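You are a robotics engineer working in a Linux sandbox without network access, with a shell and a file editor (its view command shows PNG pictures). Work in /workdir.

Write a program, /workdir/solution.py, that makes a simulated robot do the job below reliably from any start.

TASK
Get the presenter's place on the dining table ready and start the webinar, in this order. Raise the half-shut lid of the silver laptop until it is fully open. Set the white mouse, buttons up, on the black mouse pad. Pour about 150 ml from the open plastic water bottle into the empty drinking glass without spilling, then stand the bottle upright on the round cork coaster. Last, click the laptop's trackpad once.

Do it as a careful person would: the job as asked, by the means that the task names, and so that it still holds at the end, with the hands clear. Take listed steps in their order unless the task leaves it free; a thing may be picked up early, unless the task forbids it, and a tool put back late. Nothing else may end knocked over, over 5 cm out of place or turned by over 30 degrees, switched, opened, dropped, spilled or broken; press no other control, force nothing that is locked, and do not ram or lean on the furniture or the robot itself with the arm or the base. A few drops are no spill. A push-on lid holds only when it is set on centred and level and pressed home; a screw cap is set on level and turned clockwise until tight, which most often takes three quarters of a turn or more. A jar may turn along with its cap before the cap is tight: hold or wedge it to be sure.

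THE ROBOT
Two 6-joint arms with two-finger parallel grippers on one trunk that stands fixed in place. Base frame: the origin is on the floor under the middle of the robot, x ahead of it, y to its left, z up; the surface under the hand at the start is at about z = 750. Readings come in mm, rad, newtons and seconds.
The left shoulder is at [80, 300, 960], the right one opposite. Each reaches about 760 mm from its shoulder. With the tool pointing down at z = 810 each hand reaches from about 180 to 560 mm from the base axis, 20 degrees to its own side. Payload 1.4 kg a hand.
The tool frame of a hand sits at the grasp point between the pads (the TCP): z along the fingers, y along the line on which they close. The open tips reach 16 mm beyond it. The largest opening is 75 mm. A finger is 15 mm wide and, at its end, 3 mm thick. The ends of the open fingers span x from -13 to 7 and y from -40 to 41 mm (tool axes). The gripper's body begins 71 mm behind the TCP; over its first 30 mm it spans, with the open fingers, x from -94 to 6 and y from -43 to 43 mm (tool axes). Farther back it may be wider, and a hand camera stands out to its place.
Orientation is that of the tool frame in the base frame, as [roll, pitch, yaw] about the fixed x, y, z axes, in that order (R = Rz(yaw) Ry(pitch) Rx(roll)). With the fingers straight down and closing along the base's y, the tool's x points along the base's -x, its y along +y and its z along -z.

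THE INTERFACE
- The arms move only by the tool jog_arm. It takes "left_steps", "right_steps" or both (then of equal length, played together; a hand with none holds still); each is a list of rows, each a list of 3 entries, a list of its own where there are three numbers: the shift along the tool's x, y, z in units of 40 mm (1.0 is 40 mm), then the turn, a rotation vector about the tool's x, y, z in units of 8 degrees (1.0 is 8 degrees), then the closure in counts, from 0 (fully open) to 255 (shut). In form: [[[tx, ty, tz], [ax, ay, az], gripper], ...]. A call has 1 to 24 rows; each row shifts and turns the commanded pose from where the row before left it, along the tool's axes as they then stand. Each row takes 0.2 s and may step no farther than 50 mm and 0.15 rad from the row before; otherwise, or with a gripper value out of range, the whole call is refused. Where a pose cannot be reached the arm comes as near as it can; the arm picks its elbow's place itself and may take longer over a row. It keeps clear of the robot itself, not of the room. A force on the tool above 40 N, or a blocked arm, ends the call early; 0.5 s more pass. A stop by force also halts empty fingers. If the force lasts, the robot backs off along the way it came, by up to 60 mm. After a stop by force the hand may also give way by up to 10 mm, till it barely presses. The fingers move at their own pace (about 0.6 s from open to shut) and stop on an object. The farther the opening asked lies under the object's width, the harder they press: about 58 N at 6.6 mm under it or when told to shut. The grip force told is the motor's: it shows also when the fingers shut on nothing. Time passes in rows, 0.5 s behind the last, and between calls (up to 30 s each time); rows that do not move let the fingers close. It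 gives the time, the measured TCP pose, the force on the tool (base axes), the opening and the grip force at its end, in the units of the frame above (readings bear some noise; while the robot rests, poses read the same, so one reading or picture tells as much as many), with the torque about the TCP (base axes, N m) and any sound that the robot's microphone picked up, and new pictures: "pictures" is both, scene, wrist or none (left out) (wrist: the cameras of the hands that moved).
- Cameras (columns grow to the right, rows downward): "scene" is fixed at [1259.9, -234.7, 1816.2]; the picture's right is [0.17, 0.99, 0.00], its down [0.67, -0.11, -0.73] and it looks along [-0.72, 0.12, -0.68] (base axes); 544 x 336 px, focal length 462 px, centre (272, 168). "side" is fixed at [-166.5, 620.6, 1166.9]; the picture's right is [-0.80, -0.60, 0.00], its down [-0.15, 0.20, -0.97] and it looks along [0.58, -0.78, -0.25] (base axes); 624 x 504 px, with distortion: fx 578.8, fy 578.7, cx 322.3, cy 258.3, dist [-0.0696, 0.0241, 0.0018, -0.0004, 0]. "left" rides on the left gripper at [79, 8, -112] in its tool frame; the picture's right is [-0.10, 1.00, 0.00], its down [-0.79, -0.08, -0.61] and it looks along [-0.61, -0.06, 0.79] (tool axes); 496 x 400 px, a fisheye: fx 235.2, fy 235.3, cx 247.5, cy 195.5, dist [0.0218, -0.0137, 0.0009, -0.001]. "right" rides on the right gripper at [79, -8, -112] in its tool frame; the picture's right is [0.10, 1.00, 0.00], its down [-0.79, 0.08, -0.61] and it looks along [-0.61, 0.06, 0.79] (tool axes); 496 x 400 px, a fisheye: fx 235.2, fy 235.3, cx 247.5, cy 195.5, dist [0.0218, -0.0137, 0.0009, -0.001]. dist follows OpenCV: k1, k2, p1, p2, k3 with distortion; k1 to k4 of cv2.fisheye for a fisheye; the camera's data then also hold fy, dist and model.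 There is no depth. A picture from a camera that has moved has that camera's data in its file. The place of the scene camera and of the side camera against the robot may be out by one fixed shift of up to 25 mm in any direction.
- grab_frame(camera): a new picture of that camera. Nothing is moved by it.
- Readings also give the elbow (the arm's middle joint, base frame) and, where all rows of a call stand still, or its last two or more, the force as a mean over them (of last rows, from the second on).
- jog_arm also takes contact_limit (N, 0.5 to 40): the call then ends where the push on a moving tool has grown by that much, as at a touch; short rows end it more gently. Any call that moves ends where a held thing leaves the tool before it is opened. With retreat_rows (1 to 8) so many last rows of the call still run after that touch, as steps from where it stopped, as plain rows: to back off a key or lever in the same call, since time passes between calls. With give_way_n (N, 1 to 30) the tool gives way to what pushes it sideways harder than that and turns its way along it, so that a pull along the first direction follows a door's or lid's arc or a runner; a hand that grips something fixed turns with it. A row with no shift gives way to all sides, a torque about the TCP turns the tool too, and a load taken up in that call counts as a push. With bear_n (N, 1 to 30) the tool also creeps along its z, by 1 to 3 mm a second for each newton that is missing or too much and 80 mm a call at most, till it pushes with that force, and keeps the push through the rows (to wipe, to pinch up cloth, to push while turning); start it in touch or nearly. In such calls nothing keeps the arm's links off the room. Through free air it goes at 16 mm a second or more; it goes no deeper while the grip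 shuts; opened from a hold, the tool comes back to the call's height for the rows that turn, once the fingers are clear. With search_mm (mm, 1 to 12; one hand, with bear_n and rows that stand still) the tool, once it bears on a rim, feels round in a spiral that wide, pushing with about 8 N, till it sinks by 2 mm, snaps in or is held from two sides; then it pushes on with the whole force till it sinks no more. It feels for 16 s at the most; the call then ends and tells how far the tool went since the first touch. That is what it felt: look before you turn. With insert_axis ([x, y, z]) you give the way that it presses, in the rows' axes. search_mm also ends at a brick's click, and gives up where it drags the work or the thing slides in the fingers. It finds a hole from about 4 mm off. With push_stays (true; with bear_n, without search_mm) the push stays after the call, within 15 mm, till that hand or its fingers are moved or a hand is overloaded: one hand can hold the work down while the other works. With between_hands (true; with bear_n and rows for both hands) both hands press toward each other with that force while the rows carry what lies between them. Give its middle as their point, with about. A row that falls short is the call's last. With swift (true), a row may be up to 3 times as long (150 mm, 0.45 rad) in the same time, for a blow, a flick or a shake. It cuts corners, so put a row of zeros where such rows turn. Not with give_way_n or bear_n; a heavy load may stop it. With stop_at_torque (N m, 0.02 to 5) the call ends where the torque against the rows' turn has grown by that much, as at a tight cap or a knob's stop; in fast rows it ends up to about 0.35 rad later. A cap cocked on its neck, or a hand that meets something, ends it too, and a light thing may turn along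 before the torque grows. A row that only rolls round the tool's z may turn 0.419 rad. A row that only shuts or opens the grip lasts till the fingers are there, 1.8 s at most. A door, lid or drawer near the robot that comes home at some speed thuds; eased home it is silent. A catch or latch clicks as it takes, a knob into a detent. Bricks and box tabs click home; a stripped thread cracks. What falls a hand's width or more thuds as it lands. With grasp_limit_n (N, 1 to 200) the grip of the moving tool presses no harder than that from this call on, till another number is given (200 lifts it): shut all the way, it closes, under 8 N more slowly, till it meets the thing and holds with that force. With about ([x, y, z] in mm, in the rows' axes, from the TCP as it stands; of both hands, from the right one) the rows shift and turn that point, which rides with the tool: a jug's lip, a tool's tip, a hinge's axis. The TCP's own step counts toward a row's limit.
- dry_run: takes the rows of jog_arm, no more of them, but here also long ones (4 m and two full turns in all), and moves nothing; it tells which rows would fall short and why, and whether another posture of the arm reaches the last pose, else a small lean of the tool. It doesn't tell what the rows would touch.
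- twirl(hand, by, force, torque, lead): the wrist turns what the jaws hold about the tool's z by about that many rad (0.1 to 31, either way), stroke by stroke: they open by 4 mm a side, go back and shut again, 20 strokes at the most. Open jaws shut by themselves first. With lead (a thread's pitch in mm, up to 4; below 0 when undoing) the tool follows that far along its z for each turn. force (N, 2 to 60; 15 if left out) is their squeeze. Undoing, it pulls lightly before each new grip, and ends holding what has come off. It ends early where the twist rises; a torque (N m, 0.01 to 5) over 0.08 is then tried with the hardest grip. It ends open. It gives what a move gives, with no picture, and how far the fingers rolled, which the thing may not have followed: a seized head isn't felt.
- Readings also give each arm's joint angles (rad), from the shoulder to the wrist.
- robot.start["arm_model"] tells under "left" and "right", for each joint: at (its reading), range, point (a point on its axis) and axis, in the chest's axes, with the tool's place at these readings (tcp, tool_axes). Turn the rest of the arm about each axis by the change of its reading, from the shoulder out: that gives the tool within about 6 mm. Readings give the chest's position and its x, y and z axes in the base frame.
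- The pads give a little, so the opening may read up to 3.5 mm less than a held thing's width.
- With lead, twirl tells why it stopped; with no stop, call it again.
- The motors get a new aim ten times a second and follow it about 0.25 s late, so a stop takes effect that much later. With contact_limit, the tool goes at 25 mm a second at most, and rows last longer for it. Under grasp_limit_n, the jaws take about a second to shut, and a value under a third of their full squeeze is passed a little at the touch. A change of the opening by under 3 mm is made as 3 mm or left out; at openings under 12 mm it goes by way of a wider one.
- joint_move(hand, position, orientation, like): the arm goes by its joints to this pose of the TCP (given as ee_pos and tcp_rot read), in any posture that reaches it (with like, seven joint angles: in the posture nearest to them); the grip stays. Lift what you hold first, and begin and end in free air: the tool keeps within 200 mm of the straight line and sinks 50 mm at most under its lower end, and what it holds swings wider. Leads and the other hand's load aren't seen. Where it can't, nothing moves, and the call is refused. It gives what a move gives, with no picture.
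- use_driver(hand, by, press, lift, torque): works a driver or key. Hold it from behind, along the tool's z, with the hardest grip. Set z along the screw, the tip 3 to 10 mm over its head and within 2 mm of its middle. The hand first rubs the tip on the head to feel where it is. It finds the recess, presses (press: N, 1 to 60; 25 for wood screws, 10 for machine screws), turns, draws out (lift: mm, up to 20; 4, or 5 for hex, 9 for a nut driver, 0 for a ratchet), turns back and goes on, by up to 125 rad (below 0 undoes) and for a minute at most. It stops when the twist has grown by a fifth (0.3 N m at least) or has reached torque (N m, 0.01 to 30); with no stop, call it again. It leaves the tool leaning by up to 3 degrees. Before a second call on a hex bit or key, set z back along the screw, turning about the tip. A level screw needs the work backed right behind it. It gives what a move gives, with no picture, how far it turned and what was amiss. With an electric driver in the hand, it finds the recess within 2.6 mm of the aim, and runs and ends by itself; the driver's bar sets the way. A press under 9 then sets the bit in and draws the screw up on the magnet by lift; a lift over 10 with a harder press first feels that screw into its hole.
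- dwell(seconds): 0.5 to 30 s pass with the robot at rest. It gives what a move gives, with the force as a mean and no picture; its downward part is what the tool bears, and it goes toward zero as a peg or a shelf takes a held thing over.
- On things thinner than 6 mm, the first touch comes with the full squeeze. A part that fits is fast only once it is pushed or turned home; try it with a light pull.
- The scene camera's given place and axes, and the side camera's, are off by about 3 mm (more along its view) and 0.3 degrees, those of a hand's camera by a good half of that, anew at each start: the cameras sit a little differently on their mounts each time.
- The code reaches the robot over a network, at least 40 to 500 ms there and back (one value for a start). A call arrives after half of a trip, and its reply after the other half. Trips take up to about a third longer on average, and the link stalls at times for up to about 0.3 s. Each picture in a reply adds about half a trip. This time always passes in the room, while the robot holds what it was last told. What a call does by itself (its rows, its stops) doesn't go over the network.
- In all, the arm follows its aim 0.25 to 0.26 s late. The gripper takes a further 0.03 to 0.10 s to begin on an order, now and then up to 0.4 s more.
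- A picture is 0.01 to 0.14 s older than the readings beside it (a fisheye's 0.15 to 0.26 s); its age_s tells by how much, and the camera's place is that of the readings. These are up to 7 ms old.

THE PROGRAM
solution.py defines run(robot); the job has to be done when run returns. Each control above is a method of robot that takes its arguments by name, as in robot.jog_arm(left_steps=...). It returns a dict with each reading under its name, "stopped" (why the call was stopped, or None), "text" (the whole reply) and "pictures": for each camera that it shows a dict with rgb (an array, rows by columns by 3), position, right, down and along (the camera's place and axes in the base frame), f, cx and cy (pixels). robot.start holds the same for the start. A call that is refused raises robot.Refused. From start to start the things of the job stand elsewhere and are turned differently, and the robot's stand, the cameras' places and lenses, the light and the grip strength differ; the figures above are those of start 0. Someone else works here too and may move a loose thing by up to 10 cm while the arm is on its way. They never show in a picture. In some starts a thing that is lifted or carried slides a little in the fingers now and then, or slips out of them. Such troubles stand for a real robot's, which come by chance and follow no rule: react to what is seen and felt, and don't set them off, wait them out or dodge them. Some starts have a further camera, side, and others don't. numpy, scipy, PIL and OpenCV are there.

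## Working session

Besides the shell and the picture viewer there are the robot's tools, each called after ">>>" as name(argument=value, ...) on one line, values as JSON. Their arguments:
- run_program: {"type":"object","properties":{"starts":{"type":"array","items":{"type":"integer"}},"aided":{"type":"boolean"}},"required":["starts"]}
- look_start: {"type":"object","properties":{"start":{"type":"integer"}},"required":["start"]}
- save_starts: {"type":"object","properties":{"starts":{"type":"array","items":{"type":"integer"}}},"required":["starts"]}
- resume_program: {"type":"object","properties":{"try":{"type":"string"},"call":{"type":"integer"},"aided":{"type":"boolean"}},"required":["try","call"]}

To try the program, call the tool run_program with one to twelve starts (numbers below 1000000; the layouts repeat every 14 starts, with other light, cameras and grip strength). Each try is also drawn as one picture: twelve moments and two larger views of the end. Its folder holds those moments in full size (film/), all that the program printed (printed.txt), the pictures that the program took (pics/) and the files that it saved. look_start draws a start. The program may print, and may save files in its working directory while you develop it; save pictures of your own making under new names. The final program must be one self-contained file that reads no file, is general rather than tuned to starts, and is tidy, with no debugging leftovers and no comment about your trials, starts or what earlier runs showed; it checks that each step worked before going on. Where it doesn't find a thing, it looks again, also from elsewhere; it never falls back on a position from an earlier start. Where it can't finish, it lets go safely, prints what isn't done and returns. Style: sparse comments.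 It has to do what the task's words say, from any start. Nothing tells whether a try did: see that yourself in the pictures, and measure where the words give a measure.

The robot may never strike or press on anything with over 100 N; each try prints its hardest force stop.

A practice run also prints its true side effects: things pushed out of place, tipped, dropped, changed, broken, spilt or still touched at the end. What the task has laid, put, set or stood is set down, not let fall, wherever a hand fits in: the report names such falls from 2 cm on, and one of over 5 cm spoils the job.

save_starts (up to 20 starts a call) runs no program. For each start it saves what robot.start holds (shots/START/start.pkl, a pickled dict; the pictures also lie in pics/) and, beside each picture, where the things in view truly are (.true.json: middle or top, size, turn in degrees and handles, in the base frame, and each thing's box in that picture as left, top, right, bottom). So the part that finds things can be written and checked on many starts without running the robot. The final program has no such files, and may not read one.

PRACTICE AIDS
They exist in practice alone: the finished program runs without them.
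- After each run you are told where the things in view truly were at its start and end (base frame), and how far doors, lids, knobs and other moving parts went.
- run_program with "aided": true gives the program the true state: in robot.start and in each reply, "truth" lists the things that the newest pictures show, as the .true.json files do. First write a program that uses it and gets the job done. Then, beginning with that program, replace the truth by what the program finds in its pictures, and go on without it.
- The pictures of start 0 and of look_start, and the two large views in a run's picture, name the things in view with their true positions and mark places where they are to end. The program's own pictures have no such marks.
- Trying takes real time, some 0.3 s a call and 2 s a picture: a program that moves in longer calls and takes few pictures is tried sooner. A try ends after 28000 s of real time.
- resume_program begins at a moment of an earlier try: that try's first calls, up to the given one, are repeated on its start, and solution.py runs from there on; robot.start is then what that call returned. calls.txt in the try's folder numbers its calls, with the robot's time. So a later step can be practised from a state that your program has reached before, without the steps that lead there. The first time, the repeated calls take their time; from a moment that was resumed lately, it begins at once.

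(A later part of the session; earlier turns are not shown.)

```bash
cd /workdir && cat src/job.py
```

```text
GRIPS = [(np.radians(18), 105, 14), (np.radians(8), 105, 5), (np.radians(24), 112, 10)]
POUR_LEVEL = np.interp(150, millilitres(LEVELS), LEVELS)
NOTHING = np.zeros((0, 4))


class Job:
    """The steps of the work. Each ends with a look at its result, and is done anew while that is wanting."""

    def __init__(self, robot):
        self.rig = Rig(robot)
        self.world = World(self.rig)
        self.watch = Watch(self.world)
        self.at = self.world.at
        self.hand = self.thing = self.grip = self.width = None
        self.level, self.lift, self.clicks = GLASS_FLOOR, 0, 0

    def to_do(self):
        at = self.at
        steps = [("open the laptop", self.open_lid, "laptop" in at and at["laptop"][3] > LID_OPEN - 0.03),
                 ("set the mouse on its pad", self.move_mouse, self.lies_on("mouse", "pad", 25)),
                 ("pour the water", self.pour, self.level > POUR_LEVEL - 6),
                 ("stand the bottle on the coaster", self.stand_bottle, self.lies_on("bottle", "coaster", 15)),
                 ("click the trackpad", self.click, self.clicks > 0)]
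        return [(words, step) for words, step, done in steps if not done]

    def lies_on(self, name, base, within):
        if not {name, base} <= set(self.at) - self.watch.lost:
            return False
        return np.linalg.norm(self.at[name][:2] - self.seat(base)[:2]) < within

    def seat(self, base):
        place = self.at[base]
        return place + COASTER_TOP * UP if base == "coaster" else place[:3] + rot(2, place[3]) @ [-20, 0, PAD_TOP]

    def work(self):
        self.watch.survey()
        tries = collections.Counter()
        while self.to_do():
            words, step = self.to_do()[0]
            tries[words] += 1
            if tries[words] > 15:
                raise Trouble(f"too many attempts to {words}")
            try:
                self.take_stock()
                if (words, step) == self.to_do()[0]:
                    step()
            except Again as reason:
                print(f"Trying anew to {words}: {reason}")

    def take_stock(self):
        self.notice_loss()
        for hand in self.free_hands():
            self.rig.fingers(hand, 75)
            self.watch.park(hand)
        for name in sorted(self.watch.lost):
            self.watch.seek(name)

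    def finish(self):
        self.notice_loss()
        if self.thing:
            self.put_aside()
        for hand in SIDE:
            self.rig.fingers(hand, 75)
            self.watch.park(hand)

    def free_hands(self):
        return [hand for hand in SIDE if not self.thing or hand != self.hand]

    def choose(self, rank, *args):
        """The free hand whose plan rates best, and that plan."""
        plans = [(score, hand, *plan) for hand in self.free_hands() for score, *plan in rank(self.world, hand, *args) if score > 0]
        if not plans:
            raise Trouble("neither hand has room for the next move")
        return max(plans, key=lambda plan: plan[0])[1:]

    def keep_near(self, *places):
        self.world.depth = max(place[0] for place in places) + 100

    def move(self, hand, p, R, speed=60.0, **options):
        self.watch.glide(hand, straight(hand, self.rig.pose(hand), (p, R))[0], speed, **options)

    def back_off(self, hand, p, R):
        self.rig.glide(hand, straight(hand, self.rig.pose(hand), (p, R))[0], 70)

    def reach(self, hand, name, plan, opening, pause):
        """Moves in along the planned poses, with a fresh look at the thing from the first one and at the pause."""
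        P, R = plan()
        entry = P[0], R[0]
        self.rig.fingers(hand, opening)
        self.watch.travel(hand, ik(hand, *entry)[0])
        try:
            for k in (0, pause):
                if k:
                    self.move(hand, P[k], R[k], keep_trim=True)
                self.watch.check(name)
                P, R = plan()
                if np.linalg.norm(logm(R[0].T @ entry[1])) > 0.25:
                    raise Again(f"the {name} has turned")
                self.rig.settle(hand, P[k], R[k])
            self.move(hand, P[-1], R[-1], 40, keep_trim=True)
            if self.rig.settle(hand, P[-1], R[-1], tries=3) > 8:
                raise Again(f"the hand did not get to the {name}")
        except Again:
            self.back_off(hand, *entry)
            raise
        return entry

    def take(self, hand, name, grip, entry, force, width, kg):
        rig, opening = self.rig, self.rig.gap(hand)
        if abs(rig.fingers(hand, 0, grasp_limit_n=force) - width) > 6:
            rig.fingers(hand, opening)
            self.back_off(hand, *entry)
            raise Again(f"the fingers missed the {name}")
        self.hand, self.thing, self.grip, self.width = hand, name, grip, rig.gap(hand)
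        self.world.held[hand] = bottle_balls(grip) if name == "bottle" else mouse_balls(grip)
        rig.load[hand] = kg
        del self.at[name]
        self.hoist()

    def room(self):
        """How high the held thing hangs over the table."""
        (p, R), held = self.rig.pose(self.hand), self.world.held[self.hand]
        return (p[2] + held[:, :3] @ R[2] - held[:, 3]).min() - TABLE

    def hoist(self):
        """Lifts the held thing just clear of the table; the soft arm takes up its weight by degrees."""
        for _ in range(4):
            if self.room() > 14:
                break
            p, R = self.rig.pose(self.hand)
            self.rig.glide(self.hand, straight(self.hand, (p, R), (p + (24 - self.room()) * UP, R))[0], 18, rest=2)
            self.feel()
            if self.thing == "bottle":
                self.weigh_bottle()

    def holds(self):
        return abs(self.rig.gap(self.hand) - self.width) < 3

    def feel(self):
        if not self.holds():
            raise Again(f"the {self.thing} has slipped")

    def let_go(self, place):
        self.at[self.thing], self.thing = place, None
        self.world.held[self.hand], self.rig.load[self.hand] = NOTHING, 0.0

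    def notice_loss(self):
        """Where the fingers have lost their thing, takes them away from it and has it looked for."""
        hand = self.hand
        if self.thing == "mouse" and not self.holds():
            p, R = self.rig.pose(hand)
            self.watch.lost.add("mouse")
            self.let_go(np.r_[p[:2], TABLE, np.arctan2(R[0, 1], -R[1, 1])])
            self.back_off(hand, p + 90 * UP, R)
        elif self.thing == "bottle":
            self.sight_grip()
            if not self.holds() or (self.room() < 10 and not self.sits_well()):
                self.right_bottle()
                p, R = self.rig.pose(hand)
                self.watch.lost.add("bottle")
                self.let_go(np.r_[p[:2], TABLE])
                self.rig.fingers(hand, 75)
                self.back_off(hand, p - 85 * R[:, 2], R)

    def right_bottle(self):
        """A bottle that has slid down to the table may lean in the fingers; this turns it upright about its foot."""
        rig, hand = self.rig, self.hand
        rig.load[hand] = 0.0
        rig.relax(hand)
        rig.anchor(hand)
        for _ in range(6):
            foot, axis = self.sight_grip()
            if rig.gap(hand) < 12 or (axis[2] > 0.997 and self.room() < 9):
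                break
            (p, R), lean = rig.pose(hand), np.cross(axis, UP)
            turn = expm(lean * 0.2 / max(np.linalg.norm(lean), 0.2))
            foot_to = foot - min(foot[2] - TABLE, 15) * UP
            rig.glide(hand, straight(hand, (p, R), (foot_to + turn @ (p - foot), turn @ R))[0], 30, keep_trim=True)

    def carry(self, p, R):
        """Goes bit by bit and looks in between, so as not to drag along what has slid down."""
        self.hoist()
        hand, height, bottle = self.hand, self.grip[1], self.thing == "bottle"
        path = self.world.low_route(hand, self.rig.pose(hand), (p, R), 0.05 if bottle else 0.3)
        if path is None:
            raise Again(f"no clear way for the {self.thing}")
        way = np.r_[0, np.cumsum(np.linalg.norm(np.diff(fk(hand, path)[0], axis=0), axis=1) + 0.01)]
        marks = np.unique(np.searchsorted(way, np.linspace(0, way[-1], int(way[-1] / (35 if bottle else 100)) + 2)))
        for first, last in zip(marks[:-1], marks[1:]):
            self.watch.glide(hand, path[first:last + 1], 100, turn=0.45, ease=True)
            self.feel()
            views = self.watch.check()
            if bottle:
                self.sight_grip(views)
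                if self.grip[1] > height + 10:
                    raise Again("the bottle has slid in the fingers")

    def set_down(self, place, P, R, opening):
        """Lowers the held thing to the last of the poses till its weight is off the hand, and leaves by the first."""
        rig, hand = self.rig, self.hand
        if rig.settle(hand, P[-1] + 16 * UP, R[-1]) > 10:
            raise Again(f"the {self.thing} is not over its place")
        self.feel()
        self.move(hand, P[-1] - 2 * UP, R[-1], 20, keep_trim=True)
        rig.settle(hand, P[-1] - 2 * UP, R[-1], 3, 2)
        self.let_go(place)
        rig.glide(hand, straight(hand, rig.pose(hand), (P[-1] - 3 * UP, R[-1]))[0], 10)
        rig.fingers(hand, opening)
        self.back_off(hand, P[0], R[0])

    def put_aside(self):
        """Sets the held thing down on the nearest bare place."""
        places, (p, _) = self.watch.places, self.rig.pose(self.hand)
        room = np.min([distance(places + 15 * UP) for name, distance in self.world.things().items() if name != "table"], 0)
        for place in sorted(places[room > 75], key=lambda place: np.linalg.norm(place - p))[:200:25]:
            self.notice_loss()
            with contextlib.suppress(Again, Trouble):
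                if self.thing == "bottle":
                    self.put_bottle(place)
                elif self.thing == "mouse":
                    self.put_mouse(place)

    def open_lid(self):
        rig, world = self.rig, self.world
        self.watch.check("laptop")
        self.keep_near(*world.laptop.front_corners())
        hand, fork = self.choose(rank_forks)
        self.reach(hand, "laptop", lambda: fork_poses(world.laptop, fork, world.laptop.angle, np.linspace(110, 0, 6)), FORK_GAP, 2)

        def swing(by):
            start = fork_angle(world.laptop, rig.pose(hand)[0])
            P, R = fork_poses(world.laptop, fork, start + np.linspace(0, by, 2 + int(abs(by) / 0.1))[1:])
            stopped = rig.glide(hand, [rig.joints(hand), *ik(hand, P, R)[0]], 70, 0.3, keep_trim=by > 0)
            return stopped or rig.settle(hand, P[-1], R[-1], 4, 1) > 25

        try:
            for play in (FORK_PLAY, 0, 0):
                if swing(LID_OPEN + 0.05 - world.laptop.angle + play):
                    raise Again("the lid is stuck")
                self.watch.check("laptop")
                if world.laptop.angle > LID_OPEN:
                    break
        finally:
            swing(-FORK_PLAY)
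            p, R = rig.pose(hand)
            self.back_off(hand, p - 110 * R[:, 2], R)
        self.watch.check("laptop")

    def move_mouse(self):
        world, at = self.world, self.at
        if self.thing != "mouse":
            self.watch.check("mouse", "pad")
            self.keep_near(at["mouse"], at["pad"], world.laptop.hinge)
            hand, hold = self.choose(rank_mouse_holds, self.seat("pad"))
            entry = self.reach(hand, "mouse", lambda: from_above(mouse_pose(at["mouse"], hold)), 70, 2)
            self.take(hand, "mouse", hold, entry, 20, 56, 0.09)
        self.put_mouse(self.seat("pad"), "pad")
        self.watch.check("mouse")

    def put_mouse(self, spot, *base):
        hand = self.hand
        score, place = rank_mouse_puts(self.world, hand, spot, self.grip, self.rig.joints(hand)[5])[0]
        if score < 0:
            raise Trouble("the mouse cannot be set down there")
        P, R = from_above(mouse_pose(place, self.grip))
        self.carry(P[-1] + 18 * UP, R[-1])
        self.watch.check(*base)
        self.set_down(place, P, R, 70)

    def plan_bottle(self, pouring):
        """The hand and the grip that suit all that is still to be done with the bottle."""
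        world, found = self.world, []
        for hand, grip in itertools.product(self.free_hands(), GRIPS):
            pick = rank_stands(world, hand, grip, self.at["bottle"], ("bottle",))[0]
            score = min(pick[0], rank_stands(world, hand, grip, self.seat("coaster"), ("bottle",))[0][0])
            if pouring and score > 0:
                score = min(score, rank_pours(world, hand, grip)[0][0])
            found.append((score - 3 * GRIPS.index(grip), hand, grip, *pick[1:]))
        if max(found)[0] < -6:
            raise Trouble("neither hand has room to handle the bottle")
        return max(found)[1:]

    def pick_bottle(self, hand, grip, heading, lift):
        entry = self.reach(hand, "bottle", lambda: approach_poses(bottle_pose(grip, self.at["bottle"], heading), lift), 75, 2)
        self.take(hand, "bottle", grip, entry, 35, 62, 0.3)
        self.sight_grip()
        if not self.sits_well():
            raise Again("the bottle has slid in the fingers")

    def weigh_bottle(self):
        self.rig.load[self.hand] = np.clip(self.rig.weigh(self.hand), 0.15, 0.6)

    def sight_grip(self, views=None):
        """Sees how the bottle sits in the fingers; gives its foot and axis."""
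        rig = self.rig
        views = views or [rig.look(name) for name in rig.slack]
        self.grip, foot, axis = fit_grip(views, rig.pose(self.hand), rig.gap(self.hand), self.grip)
        self.world.held[self.hand] = bottle_balls(self.grip)
        return foot, axis

    def sits_well(self):
        pitch, height, depth = self.grip
        return -0.1 < pitch < 0.7 and height < 124 and depth > -4

    def pour_poses(self, toward, spin, degrees):
        lift = headroom(self.hand, self.grip, spin) + self.lift
        return pour_poses(self.grip, self.at["glass"], toward, spin, np.radians(degrees), lift)

    def plan_pour(self):
        """How to pour, and from where the other hand's camera sees the glass all the while."""
        world, observer, plans = self.world, other_hand(self.hand), []
        points = self.at["glass"] + [[x, y, z] for x in (-22, 22) for y in (-22, 22) for z in (5, 60, 115)]
        for score, toward, spin in rank_pours(world, self.hand, self.grip):
            if score > -6 and all(np.cos(toward - plan[1]) < 0.9 or abs(spin - plan[2]) > 1 for plan in plans) and len(plans) < 10:
                Q = ik(self.hand, *self.pour_poses(toward, spin, np.arange(0, 111, 10)))[0]
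                places = world.vantages(observer, points, 215, 0.4, None, ("glass", "other"), [world.other_arm(observer, Q)], [world.other_arm(observer, Q[4:])])
                plans.append((score - (1.5 * places[0][0] if places else 1000), toward, spin, places))
        if not any(plan[3] for plan in plans):
            raise Trouble("there is no room to pour with the glass in view")
        return max(plans, key=lambda plan: plan[0])[1:]

    def pour(self):
        rig, watch, at = self.rig, self.watch, self.at
        if self.thing and not self.sits_well():
            self.put_aside()
            raise Again("the bottle needs a better grip")
        watch.check("glass", *({"bottle"} & set(at)))
        if not self.thing:
            self.keep_near(at["glass"], at["bottle"], at["coaster"])
            self.pick_bottle(*self.plan_bottle(True))
        hand, observer = self.hand, other_hand(self.hand)
        self.keep_near(at["glass"], at["coaster"], rig.pose(hand)[0])
        toward, spin, places = self.plan_pour()

        def lean(degrees, turn, **options):
            axis = rig.pose(hand)[1] @ bottle_grip(*self.grip)[1]
            start = np.degrees(np.arctan2(np.hypot(*axis[:2]), axis[2]))
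            P, R = self.pour_poses(toward, spin, np.linspace(start, degrees, 2 + int(abs(degrees - start) / 6))[1:])
            return rig.glide(hand, [rig.joints(hand), *ik(hand, P, R)[0]], 100, turn, **options)

        self.carry(*(part[0] for part in self.pour_poses(toward, spin, 0)))
        if not watch.visit(observer, places):
            raise Again("no way to a view of the glass")
        watch.check("glass")
        try:
            lean(45, 0.35, ease=True)
            self.sight_grip(watch.check("glass"))
            if self.holds() and self.sits_well():
                self.trickle(lean, observer)
        finally:
            if self.holds():
                self.sight_grip()
                lean(0, 0.35, ease=True)
                self.weigh_bottle()

    def trickle(self, lean, observer):
        """Tips the bottle bit by bit, the slower the nearer the water comes to its mark."""
        rig, tilt, rate = self.rig, 45.0, 0.0
        gauge = Gauge(rig.snap(observer), self.at["glass"], self.level)
        then, lag = rig.read["time_s"], rig.lag(self.hand)
        try:
            while self.level + rate < POUR_LEVEL:
                tilt += np.clip(0.045 * (POUR_LEVEL - self.level - 3 * rate), 0.1, 1.5) if gauge.wet else 2
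                if tilt > 110:
                    raise Trouble("the bottle is empty")
                if lean(tilt, 0.15, keep_trim=True) or np.abs(rig.lag(self.hand) - lag).max() > 0.12:
                    self.lift = 12
                    raise Again("the pouring hand has met something")
                self.feel()
                rise = gauge.update(rig.snap(observer)) - self.level
                rate, then = max(rise, 0) / (rig.read["time_s"] - then), rig.read["time_s"]
                self.level = gauge.level
        finally:
            lean(50, 0.45)
        self.level = gauge.update(rig.snap(observer))

    def stand_bottle(self):
        if not self.thing:
            self.watch.check("bottle", "coaster")
            self.pick_bottle(*self.plan_bottle(False))
        self.watch.check("coaster")
        self.put_bottle(self.seat("coaster"))
        self.watch.check("bottle")

    def put_bottle(self, foot):
        score, heading, lift = rank_stands(self.world, self.hand, self.grip, foot, ())[0]
        if score < -6:
            raise Trouble("the bottle cannot be stood there")
        self.carry(*bottle_pose(self.grip, foot + 22 * UP, heading))
        self.set_down(foot, *approach_poses(bottle_pose(self.grip, foot, heading), lift), 75)

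    def click(self):
        self.watch.check("laptop")
        if len(self.to_do()) > 1:
            raise Again("an earlier step no longer holds")
        self.keep_near(*self.world.laptop.front_corners())
        hand, spot, axes = self.choose(rank_presses)
        entry = self.reach(hand, "laptop", lambda: press_poses(hand, spot, axes, [90, 60, 35]), 0, 1)
        self.press(hand, spot, axes)
        self.back_off(hand, *entry)

    def press(self, hand, spot, axes):
        """One brisk stroke down and one up: a fingertip that lingers at the surface taps it more than once."""
        rig = self.rig
        trim = rig.trim(hand, rig.joints(hand))
        down, up = ([fk(hand, rig.command(hand, q) + trim) for q in ik(hand, *press_poses(hand, spot, axes, heights))[0]]
                    for heights in ([28, 21, 15, 10, 5, 0, -19, -48, -70], [-45, -12, 21, 40]))
        stopped = rig.jog(hand, down)
        self.clicks += (rig.read.get("heard") or "").count("click")
        rig.jog(hand, up[2:] if stopped else up)


def run(robot):
    job = Job(robot)
    for part in (job.work, job.finish):
        try:
            part()
        except Exception as reason:
            print("Stopped:", reason)
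    if job.clicks > 1:
        print(f"The trackpad clicked {job.clicks} times.")
    left = [words for words, _ in job.to_do()]
    print("Not done: " + "; ".join(left) if left else f"All done, with about {millilitres(job.level):.0f} ml in the glass.")
```

```bash
cd /workdir && cat src/head.py src/kin.py src/rig.py src/watch.py
```

```text
"""Readies the presenter's place: opens the laptop, moves the mouse, pours water, clicks the trackpad."""
import collections
import contextlib
import itertools

import cv2
import numpy as np
from scipy import ndimage, optimize, sparse
from scipy.spatial.transform import Rotation
TABLE = 750.0
SIDE = {"left": -1.0, "right": 1.0}
R_ZERO = np.array([[0.0, 0, 1], [0, 1, 0], [-1, 0, 0]])
WRIST_TO_TCP = np.array([44.0, 0.0, 166.3])
UPPER, FORE, FORE_UP, WRIST = 264.0, 245.0, 60.0, 74.0
Q_LO = np.array([-2.5, -1.535, 0.035, -1.535, -1.535, -2.059])
Q_HI = np.array([2.5, 2.059, 3.054, 1.535, 1.535, 2.059])
UP = np.array([0.0, 0.0, 1.0])


def unit(v):
    v = np.asarray(v, float)
    return v / np.maximum(np.linalg.norm(v, axis=-1, keepdims=True), 1e-9)


def rot(axis, angle):
    a = np.asarray(angle, float)
    i, j = (axis + 1) % 3, (axis + 2) % 3
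    m = np.zeros(a.shape + (3, 3))
    m[..., axis, axis] = 1
    m[..., i, i] = m[..., j, j] = np.cos(a)
    m[..., j, i] = np.sin(a)
    m[..., i, j] = -np.sin(a)
    return m


def expm(v):
    return Rotation.from_rotvec(v).as_matrix()


def logm(m):
    return Rotation.from_matrix(m).as_rotvec()


def arm_base(hand):
    return np.array([60.0, -300.0 * SIDE[hand], 960.0])


def from_reading(hand, j):
    s = SIDE[hand]
    return np.array([s * j[0], j[1], j[3], j[4], -s * (j[5] - np.pi / 2), s * j[6]])


def to_reading(hand, q):
    s = SIDE[hand]
    return [s * q[0], q[1], 0.0, q[2], q[3], np.pi / 2 - s * q[4], s * q[5]]


def chain(hand, q):
    """Shoulder, elbow, wrist pitch joint, wrist centre, TCP and the tool's axes."""
    q = np.asarray(q, float)
    yaw = rot(2, q[..., 0])
    r2 = yaw @ rot(1, q[..., 1])
    r3 = r2 @ rot(1, q[..., 2] - np.pi / 2)
    r4 = r3 @ rot(1, q[..., 3])
    R = r4 @ rot(2, q[..., 4]) @ rot(0, q[..., 5]) @ R_ZERO
    shoulder = arm_base(hand) + 20 * yaw[..., 0]
    elbow = shoulder + UPPER * r2[..., 2]
    pitch = elbow + FORE * r3[..., 0] + FORE_UP * r3[..., 2]
    wrist = pitch + WRIST * r4[..., 0]
    return shoulder, elbow, pitch, wrist, wrist + R @ WRIST_TO_TCP, R


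def fk(hand, q):
    return chain(hand, q)[4:]


def ik(hand, p, R):
    """Joint angles, and the least distance to a joint limit (below 0: out of reach)."""
    w = p - R @ WRIST_TO_TCP - arm_base(hand)
    a = np.arctan2(w[..., 1], w[..., 0])
    m = rot(2, -a) @ R @ R_ZERO.T
    b = np.arcsin(np.clip(m[..., 1, 0], -1, 1))
    th = np.arctan2(-m[..., 2, 0], m[..., 0, 0])
    c = np.arctan2(-m[..., 1, 2], m[..., 1, 1])
    x = np.hypot(w[..., 0], w[..., 1]) - 20 - WRIST * np.cos(th)
    z = w[..., 2] + WRIST * np.sin(th)
    fore, d = np.hypot(FORE, FORE_UP), np.maximum(np.hypot(x, z), 1e-6)
    inner = np.arccos(np.clip((UPPER ** 2 + fore ** 2 - d ** 2) / (2 * UPPER * fore), -1, 1))
    lift = np.arccos(np.clip((UPPER ** 2 + d ** 2 - fore ** 2) / (2 * UPPER * d), -1, 1))
    q2 = np.arctan2(x, z) - lift
    q3 = np.pi - inner + np.arctan2(FORE_UP, FORE)
    q = np.stack([a, q2, q3, th - q2 - q3 + np.pi / 2, b, c], -1)
    margin = np.minimum(q - Q_LO, Q_HI - q).min(-1)
    return q, np.minimum(margin, (UPPER + fore - 4 - d) / 60)


def tool_axes(yaw, pitch, roll=0.0):
    """Fingers heading along yaw, pitch below the level, then rolled about themselves."""
    return rot(2, yaw) @ rot(1, pitch) @ rot(0, roll) @ R_ZERO


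def joint_axes(hand, q):
    shoulder, elbow, pitch, wrist, _, R = chain(hand, q)
    level = rot(2, q[0])[:, 1]
    return (np.array([UP, level, level, level, np.cross(unit(wrist - pitch), level), R[:, 2]]),
            np.array([arm_base(hand), shoulder, elbow, pitch, wrist, wrist]))


def gravity_torque(hand, q, load):
    shoulder, elbow, pitch, wrist, tcp, R = chain(hand, q)
    axes, points = joint_axes(hand, q)
    masses = [((shoulder + elbow) / 2, 1.47, 1), ((elbow + pitch) / 2, 0.98, 2), ((pitch + wrist) / 2, 0.46, 3),
              (wrist + 10 * R[:, 2], 0.35, 4), (wrist + R @ [8, 0, 70], 0.6, 5), (tcp, load, 5)]
    torque = np.zeros(6)
    for place, kg, last in masses:
        arm = place - points[:last + 1]
        torque[:last + 1] += (axes[:last + 1, 1] * arm[:, 0] - axes[:last + 1, 0] * arm[:, 1]) * kg * 9.81e-3
    return torque
STILL = [0.0, 0.0, 0.0]
SERVO_STIFFNESS = np.array([80.0, 80, 80, 10, 10, 10])


class Trouble(Exception):
    """A step that could not be done."""


    """Something moved or slipped, so the step has to be planned anew."""


class Rig:
    """Moves the arms in true coordinates, making up for their errors."""

    def __init__(self, robot):
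        self.robot, self.read = robot, robot.start
        self.cal = Calibration({hand: self.motors(hand) for hand in SIDE})
        self.aim = {hand: self.told(hand) for hand in SIDE}
        self.grip = dict.fromkeys(SIDE, 0)
        self.load = dict.fromkeys(SIDE, 0.0)
        self.adrift = set(SIDE)
        self.slack = {name: np.zeros(6) for name in self.read["pictures"]}

    def told(self, hand):
        return np.array(self.read[hand + "_ee_pos"]), Rotation.from_euler("xyz", self.read[hand + "_tcp_rot"]).as_matrix()

    def motors(self, hand):
        return from_reading(hand, self.read[hand + "_joint angles"])

    def pose(self, hand):
        p0, R0 = fk(hand, self.motors(hand))
        p, R = self.cal.arm[hand].pose(self.motors(hand), self.load[hand], self.slack[hand])
        return p + self.told(hand)[0] - p0, R

    def joints(self, hand):
        return ik(hand, *self.pose(hand))[0]

    def gap(self, hand):
        return self.read[hand + "_finger_gap"]

    def wrap(self, name, pic):
        if name in SIDE:
            return View(pic, name, self.motors(name), self.load[name], self.gap(name))
        return View(pic)

    def snap(self, name):
        view = self.wrap(name, self.robot.grab_frame(camera=name)["pictures"][name])
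        view.slack = self.slack[name]
        self.cal.place(view)
        return view

    def look(self, name):
        """A new picture; that of a hand also tells where the hand truly is."""
        view = self.snap(name)
        if view.hand:
            view.slack = np.zeros(6)
            self.cal.register(view)
            self.slack[name] = view.slack
        return view

    def jog(self, hand, poses, rest=0, **options):
        """Sends the motors' poses as rows; gives why the call stopped, or None."""
        self.anchor(hand)
        rows, (p0, R0) = [], self.aim[hand]
        for p, R in poses:
            rows.append([(R0.T @ (p - p0) / 40).tolist(), (logm(R0.T @ R) / np.radians(8)).tolist(), self.grip[hand]])
            p0, R0 = p, R
        rows += [[STILL, STILL, self.grip[hand]]] * rest
        try:
            self.read = self.robot.jog_arm(**{hand + "_steps": rows}, **options)
            stopped = "the arm fell short" if "out of reach" in self.read["text"] else self.read["stopped"]
        except self.robot.Refused as reason:
            stopped = str(reason)
        self.aim[hand] = p0, R0
        if stopped:
            self.relax(hand)
        return stopped

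    def relax(self, hand):
        self.aim[hand] = fk(hand, self.command(hand, self.joints(hand)))
        self.adrift.add(hand)

    def anchor(self, hand):
        """After a stop the robot's own aim is unknown; a joint move on the spot sets it anew."""
        if hand in self.adrift:
            p, R = self.aim[hand]
            with contextlib.suppress(self.robot.Refused):
                self.read = self.robot.joint_move(hand=hand, position=p.tolist(), like=to_reading(hand, self.motors(hand)),
                                                  orientation=Rotation.from_matrix(R).as_euler("xyz").tolist())
                self.adrift.discard(hand)

    def command(self, hand, q):
        arm = self.cal.arm[hand]
        p, R = fk(hand, q)
        q = ik(hand, p - arm.shift(), R)[0]
        return np.clip(q - arm.bend(q, self.load[hand]) - self.slack[hand] - self.load[hand] * droop(hand, q), Q_LO, Q_HI)

    def trim(self, hand, q):
        return ik(hand, *self.aim[hand])[0] - self.command(hand, q)

    def lag(self, hand):
        return ik(hand, *self.told(hand))[0] - ik(hand, *self.aim[hand])[0]

    def weigh(self, hand):
        """The load in kg, by how far the soft joints hang below their aim."""
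        by_kg = droop(hand, self.motors(hand))
        return by_kg @ self.lag(hand) / (by_kg @ by_kg)

    def glide(self, hand, path, speed=170.0, turn=0.55, ease=False, keep_trim=False, rest=1):
        """Follows a path of true joint angles at so many mm and rad a second."""
        path = densify(path)
        P, R = fk(hand, path)
        took = np.maximum(np.linalg.norm(np.diff(P, axis=0), axis=1) / speed, np.abs(np.diff(path, axis=0)).max(1) / (1.3 * turn))
        took = np.maximum(took, np.linalg.norm(logm(np.swapaxes(R[:-1], 1, 2) @ R[1:]), axis=1) / turn)
        clock = np.r_[0, np.cumsum(took + 1e-9)]
        trim = self.trim(hand, path[0])
        rows = max(int(np.ceil(clock[-1] / 0.2 * (1.5 if ease else 1))), 2 if ease else 1, int(np.abs(trim).max() / 0.02) + 1)
        calls = int(np.ceil(rows / (24 - rest)))
        for k in range(calls):
            s = np.linspace(0, 1, int(np.ceil(rows / calls)) + 1)[1:]
            s = (k + (s * s * (3 - 2 * s) if ease else s)) / calls
            Q = np.stack([np.interp(s * clock[-1], clock, c) for c in path.T], -1)
            Q = [self.command(hand, q) + trim * (1 if keep_trim else 1 - t) for q, t in zip(Q, s)]
            stopped = self.jog(hand, zip(*fk(hand, np.clip(Q, Q_LO, Q_HI))), rest if k == calls - 1 else 0)
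            if stopped:
                break
        return stopped

    def settle(self, hand, p, R, tolerance=1.2, tries=4):
        """Nudges the aim till the tool truly is at the pose; friction holds the joints back."""
        goal = ik(hand, p, R)[0]
        for _ in range(tries):
            here, axes = self.pose(hand)
            if np.linalg.norm(here - p) + 60 * np.linalg.norm(logm(axes.T @ R)) < tolerance + 0.5:
                break
            q = ik(hand, *self.aim[hand])[0] + 0.85 * np.clip(goal - self.joints(hand), -0.03, 0.03)
            if self.jog(hand, [fk(hand, np.clip(q, Q_LO, Q_HI))], 1):
                break
        return np.linalg.norm(self.pose(hand)[0] - p)

    def fingers(self, hand, opening, **options):
        self.grip[hand] = int(np.clip(255 * (1 - opening / 75), 0, 255))
        self.jog(hand, [], 3, **options)
        return self.gap(hand)


def droop(hand, q):
    return (gravity_torque(hand, q, 1.0) - gravity_torque(hand, q, 0.0)) / SERVO_STIFFNESS


def densify(path, step=0.03):
    path = np.asarray(path, float)
    parts = [np.linspace(a, b, int(np.abs(b - a).max() / step) + 2)[1:] for a, b in zip(path[:-1], path[1:])]
    return np.concatenate([path[:1]] + parts)


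def straight(hand, start, end, step=10.0):
    """Joint angles along a straight move between two poses, and their least distance to a limit."""
    turn = logm(start[1].T @ end[1])
    s = np.linspace(0, 1, int(max(np.linalg.norm(end[0] - start[0]), 150 * np.linalg.norm(turn)) / step) + 2)[:, None]
    q, margin = ik(hand, start[0] + s * (end[0] - start[0]), start[1] @ expm(s * turn))
    return q, margin.min()
PARKED = [-0.1, -0.5, 1.92, 1.25, 0, 0]
SURVEY = [[0, -0.25, 1.75, 1.3, 0, 0], [0.45, -0.2, 1.7, 1.35, -0.25, -0.5], [0.75, 0.2, 1.25, 1.35, -0.2, 0.7],
          [0.1, 0.25, 1.25, 1.35, 0.3, -0.9], [-0.15, 0.1, 1.45, 1.25, 0.2, 0.6]]
# Edge support that tells a thing from clutter, on its whole outline and on the weaker two thirds of it,
# and the least that it gets in a picture that has it in full view.
SURE = {"laptop": 0.5, "bottle": 0.5, "glass": 0.48, "mouse": 1.25, "coaster": 1.0, "pad": 0.6}
EVEN = {"laptop": 0.4, "bottle": 0.28, "glass": 0.24, "mouse": 1.8, "coaster": 1.4, "pad": 0.3}
DUE = {"laptop": 0.42, "bottle": 0.22, "glass": 0.24, "mouse": 1.1, "coaster": 0.9, "pad": 0.35}
TALL = ("glass", "bottle")
Sighting = collections.namedtuple("Sighting", "score even due state")


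def mirrored(hand, q):
    return np.array(q, float) * [SIDE[hand], 1, 1, 1, SIDE[hand], SIDE[hand]]


class Watch:
    """Finds the things, and keeps an eye on them while the arms move."""

    def __init__(self, world):
        self.world, self.rig, self.at = world, world.rig, world.at
        self.fixed = [name for name in self.rig.slack if name not in SIDE]
        self.places, self.lost, self.spare = None, set(), []

    def survey(self):
        rig = self.rig
        views = [rig.wrap(name, pic) for name, pic in rig.robot.start["pictures"].items() if name in SIDE]
        for hand in SIDE:
            p, R = rig.pose(hand)
            self.glide(hand, straight(hand, (p, R), (p + [-15, 0, 100], tool_axes(0, 1.45)))[0])
            for q in SURVEY + [PARKED]:
                self.glide(hand, [rig.joints(hand), mirrored(hand, q)])
                views.append(rig.snap(hand))
        views += [rig.snap(name) for name in self.fixed]
        if not rig.cal.survey(views):
            raise Trouble("the table top was not made out")
        rig.slack.update((name, view.slack) for name, view in zip(self.fixed[::-1], views[::-1]))
        grid = GRID[::4, ::4]
        on_table = cv2.blur(bare_table(views, grid).astype(np.float32), (21, 21)) > 0.25
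        in_reach = np.min([np.linalg.norm(grid - arm_base(hand), axis=-1) for hand in SIDE], 0) < 850
        self.places = grid[on_table & in_reach & (grid[..., 0] > 170)]
        self.lost = {name for name in SURE if not self.find(views, name)}

    def candidates(self, views, name, near=None):
        places = self.places if near is None else self.places[np.linalg.norm(self.places[:, :2] - near[:2], axis=1) < 135]
        if name in TALL:
            places = places[self.world.cover(name)(places[:, None] + np.outer([20, 100], UP)).min(1) > 22]
        found = search_laptop(views, 0.87 if near is None else near[3]) if name == "laptop" else search(views, name, places)
        return [self.sighting(views, name, state) for state in found]

    def find(self, views, name, near=None):
        best = max(self.candidates(views, name, near), key=lambda s: s.even)
        if best.even < EVEN[name] * np.sqrt(len(views)):
            return False
        self.at[name] = best.state
        return True

    def seek(self, name):
        """Looks for a thing from several places high above the table; the pictures also serve the next check."""
        world, last, views = self.world, self.at.get(name), []
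        unsure = box([600, 0, TABLE], np.eye(3), [430, 700, 230]) if last is None else cylinder(last, 120, TABLE + 200)
        for turn, near in ((0, last), (0.9, last), (-0.9, last), (0.4, last), (-0.4, None)):
            for hand in SIDE:
                spot = world.rng.choice(self.places) if last is None else np.r_[last[:2], TABLE]
                toward = arm_base(hand) - spot
                if not len(world.held[hand]):
                    azimuth = np.arctan2(toward[1], toward[0]) + turn, 0.4
                    choices = world.vantages(hand, spot + [[0, 0, 0], [0, 0, 100]], 400, 1.0, azimuth, (name,), [unsure])
                    if self.visit(hand, choices, watchful=False, extra=[unsure]):
                        views.append(self.rig.look(hand))
                        self.visit(hand, [(0, mirrored(hand, PARKED))], watchful=False, extra=[unsure])
            if views and self.find(views + [self.rig.look(camera) for camera in self.fixed], name, near):
                self.lost.discard(name)
                self.spare += views
                return
        raise Trouble(f"the {name} was not found")

    def sighting(self, views, name, state):
        """The support for a state and what would be due to it, both without the hidden parts of the outline."""
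        scores = shown = 0.0
        for view in views:
            outline = OUTLINE[name](view.pos, state[None])
            points = outline[0][0]
            reach = np.linalg.norm(view.pos - points, axis=1)[:, None, None]
            line = points[:, None] + (view.pos - points)[:, None] * np.minimum(np.arange(8, 600, 14)[:, None] / reach, 0.95)
            clear = (self.world.cover(name, view.hand)(line).min(1) > 4) & (view.sample(view.free, points, True) > 0)
            scores = scores + outline_scores(view, outline, 0.7)[0] * clear
            shown += clear.mean()
        return Sighting(scores.mean(), np.sort(scores)[:len(scores) * 2 // 3].mean(), DUE[name] * shown, state)

    def track(self, views, name, sure):
        """The thing where it was; it is looked for elsewhere only if that place is seen to be empty."""
        old = self.at[name]
        starts = [old, likeliest_lid(views, old)] if name == "laptop" else [old]
        best = max((self.sighting(views, name, refine(views, name, start, 3)) for start in starts), key=lambda s: s.score)
        if best.score < best.due:
            rivals = [s for s in self.candidates(views, name, old) if s.score > max(s.due, 0.8 * sure, 1.5 * best.score)]
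            best = max([best] + rivals, key=lambda s: s.score)
        return best

    def check(self, *needed):
        """Takes new pictures and brings the places up to date; the needed things have to show in them."""
        views = [self.rig.look(name) for name in self.rig.slack] + self.spare
        news, self.spare = [], []
        for name in [name for name in SURE if name in self.at and name not in self.lost]:
            old, sure = self.at[name], SURE[name] * np.sqrt(len(views))
            score, _, due, state = self.track(views, name, sure)
            if score > max(0.65 * due, (0.5 if name in needed else 0.8) * sure):
                swung = name == "laptop" and name not in needed and abs(state[3] - old[3]) > 0.1
                if swung or np.linalg.norm(state[:2] - old[:2]) > (10 if name in needed + TALL else 25):
                    news.append(f"the {name} has moved")
                elif name not in needed:
                    continue
                self.at[name] = state
            elif name in needed or (name in TALL and score < 0.65 * due and due > 1.5 * DUE[name]):
                self.lost.add(name)
                news.append(f"the {name} is out of sight")
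        if news:
            raise Again(", ".join(news))
        return views

    def glide(self, hand, path, speed=170.0, **options):
        stopped = self.rig.glide(hand, path, speed, **options)
        if stopped:
            raise Again(stopped)

    def follow(self, hand, path, watchful):
        """Near the glass and the bottle, which others may shift, it goes bit by bit and looks in between."""
        path, first = densify(path), 0
        centres, radii = self.world.spheres(hand, path)
        tall = [(distance(centres) - radii).min(1) for name, distance in self.world.things().items() if name in TALL]
        room = np.min(tall + [np.full(len(path), 200.0)], 0)
        way = np.r_[0, np.cumsum(np.linalg.norm(np.diff(centres[:, len(ARM_RADII):], axis=0), axis=-1).mean(1))]
        for k in range(len(path) if watchful else 0):
            if room[k] < 90 and way[k] - way[first] > 80 and way[-1] - way[k] > 35 and room[k:].min() < room[k] - 5:
                self.glide(hand, path[first:k + 1])
                self.check()
                first = k
        self.glide(hand, path[first:])

    def visit(self, hand, choices, watchful=True, **options):
        """Takes the hand to the first of these vantages to which there is a clear way."""
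        for _, q in choices[:6]:
            path = self.world.route(hand, q, **options)
            if path is not None:
                self.rig.slack[hand] = np.zeros(6)
                self.follow(hand, path, watchful)
                return True
        return False

    def travel(self, hand, q, **options):
        if not self.visit(hand, [(0, q)], **options):
            raise Again(f"no clear way for the {hand} hand")

    def park(self, hand):
        if np.abs(self.rig.joints(hand) - mirrored(hand, PARKED)).max() > 0.12:
            self.travel(hand, mirrored(hand, PARKED), skip=("beyond",))
```

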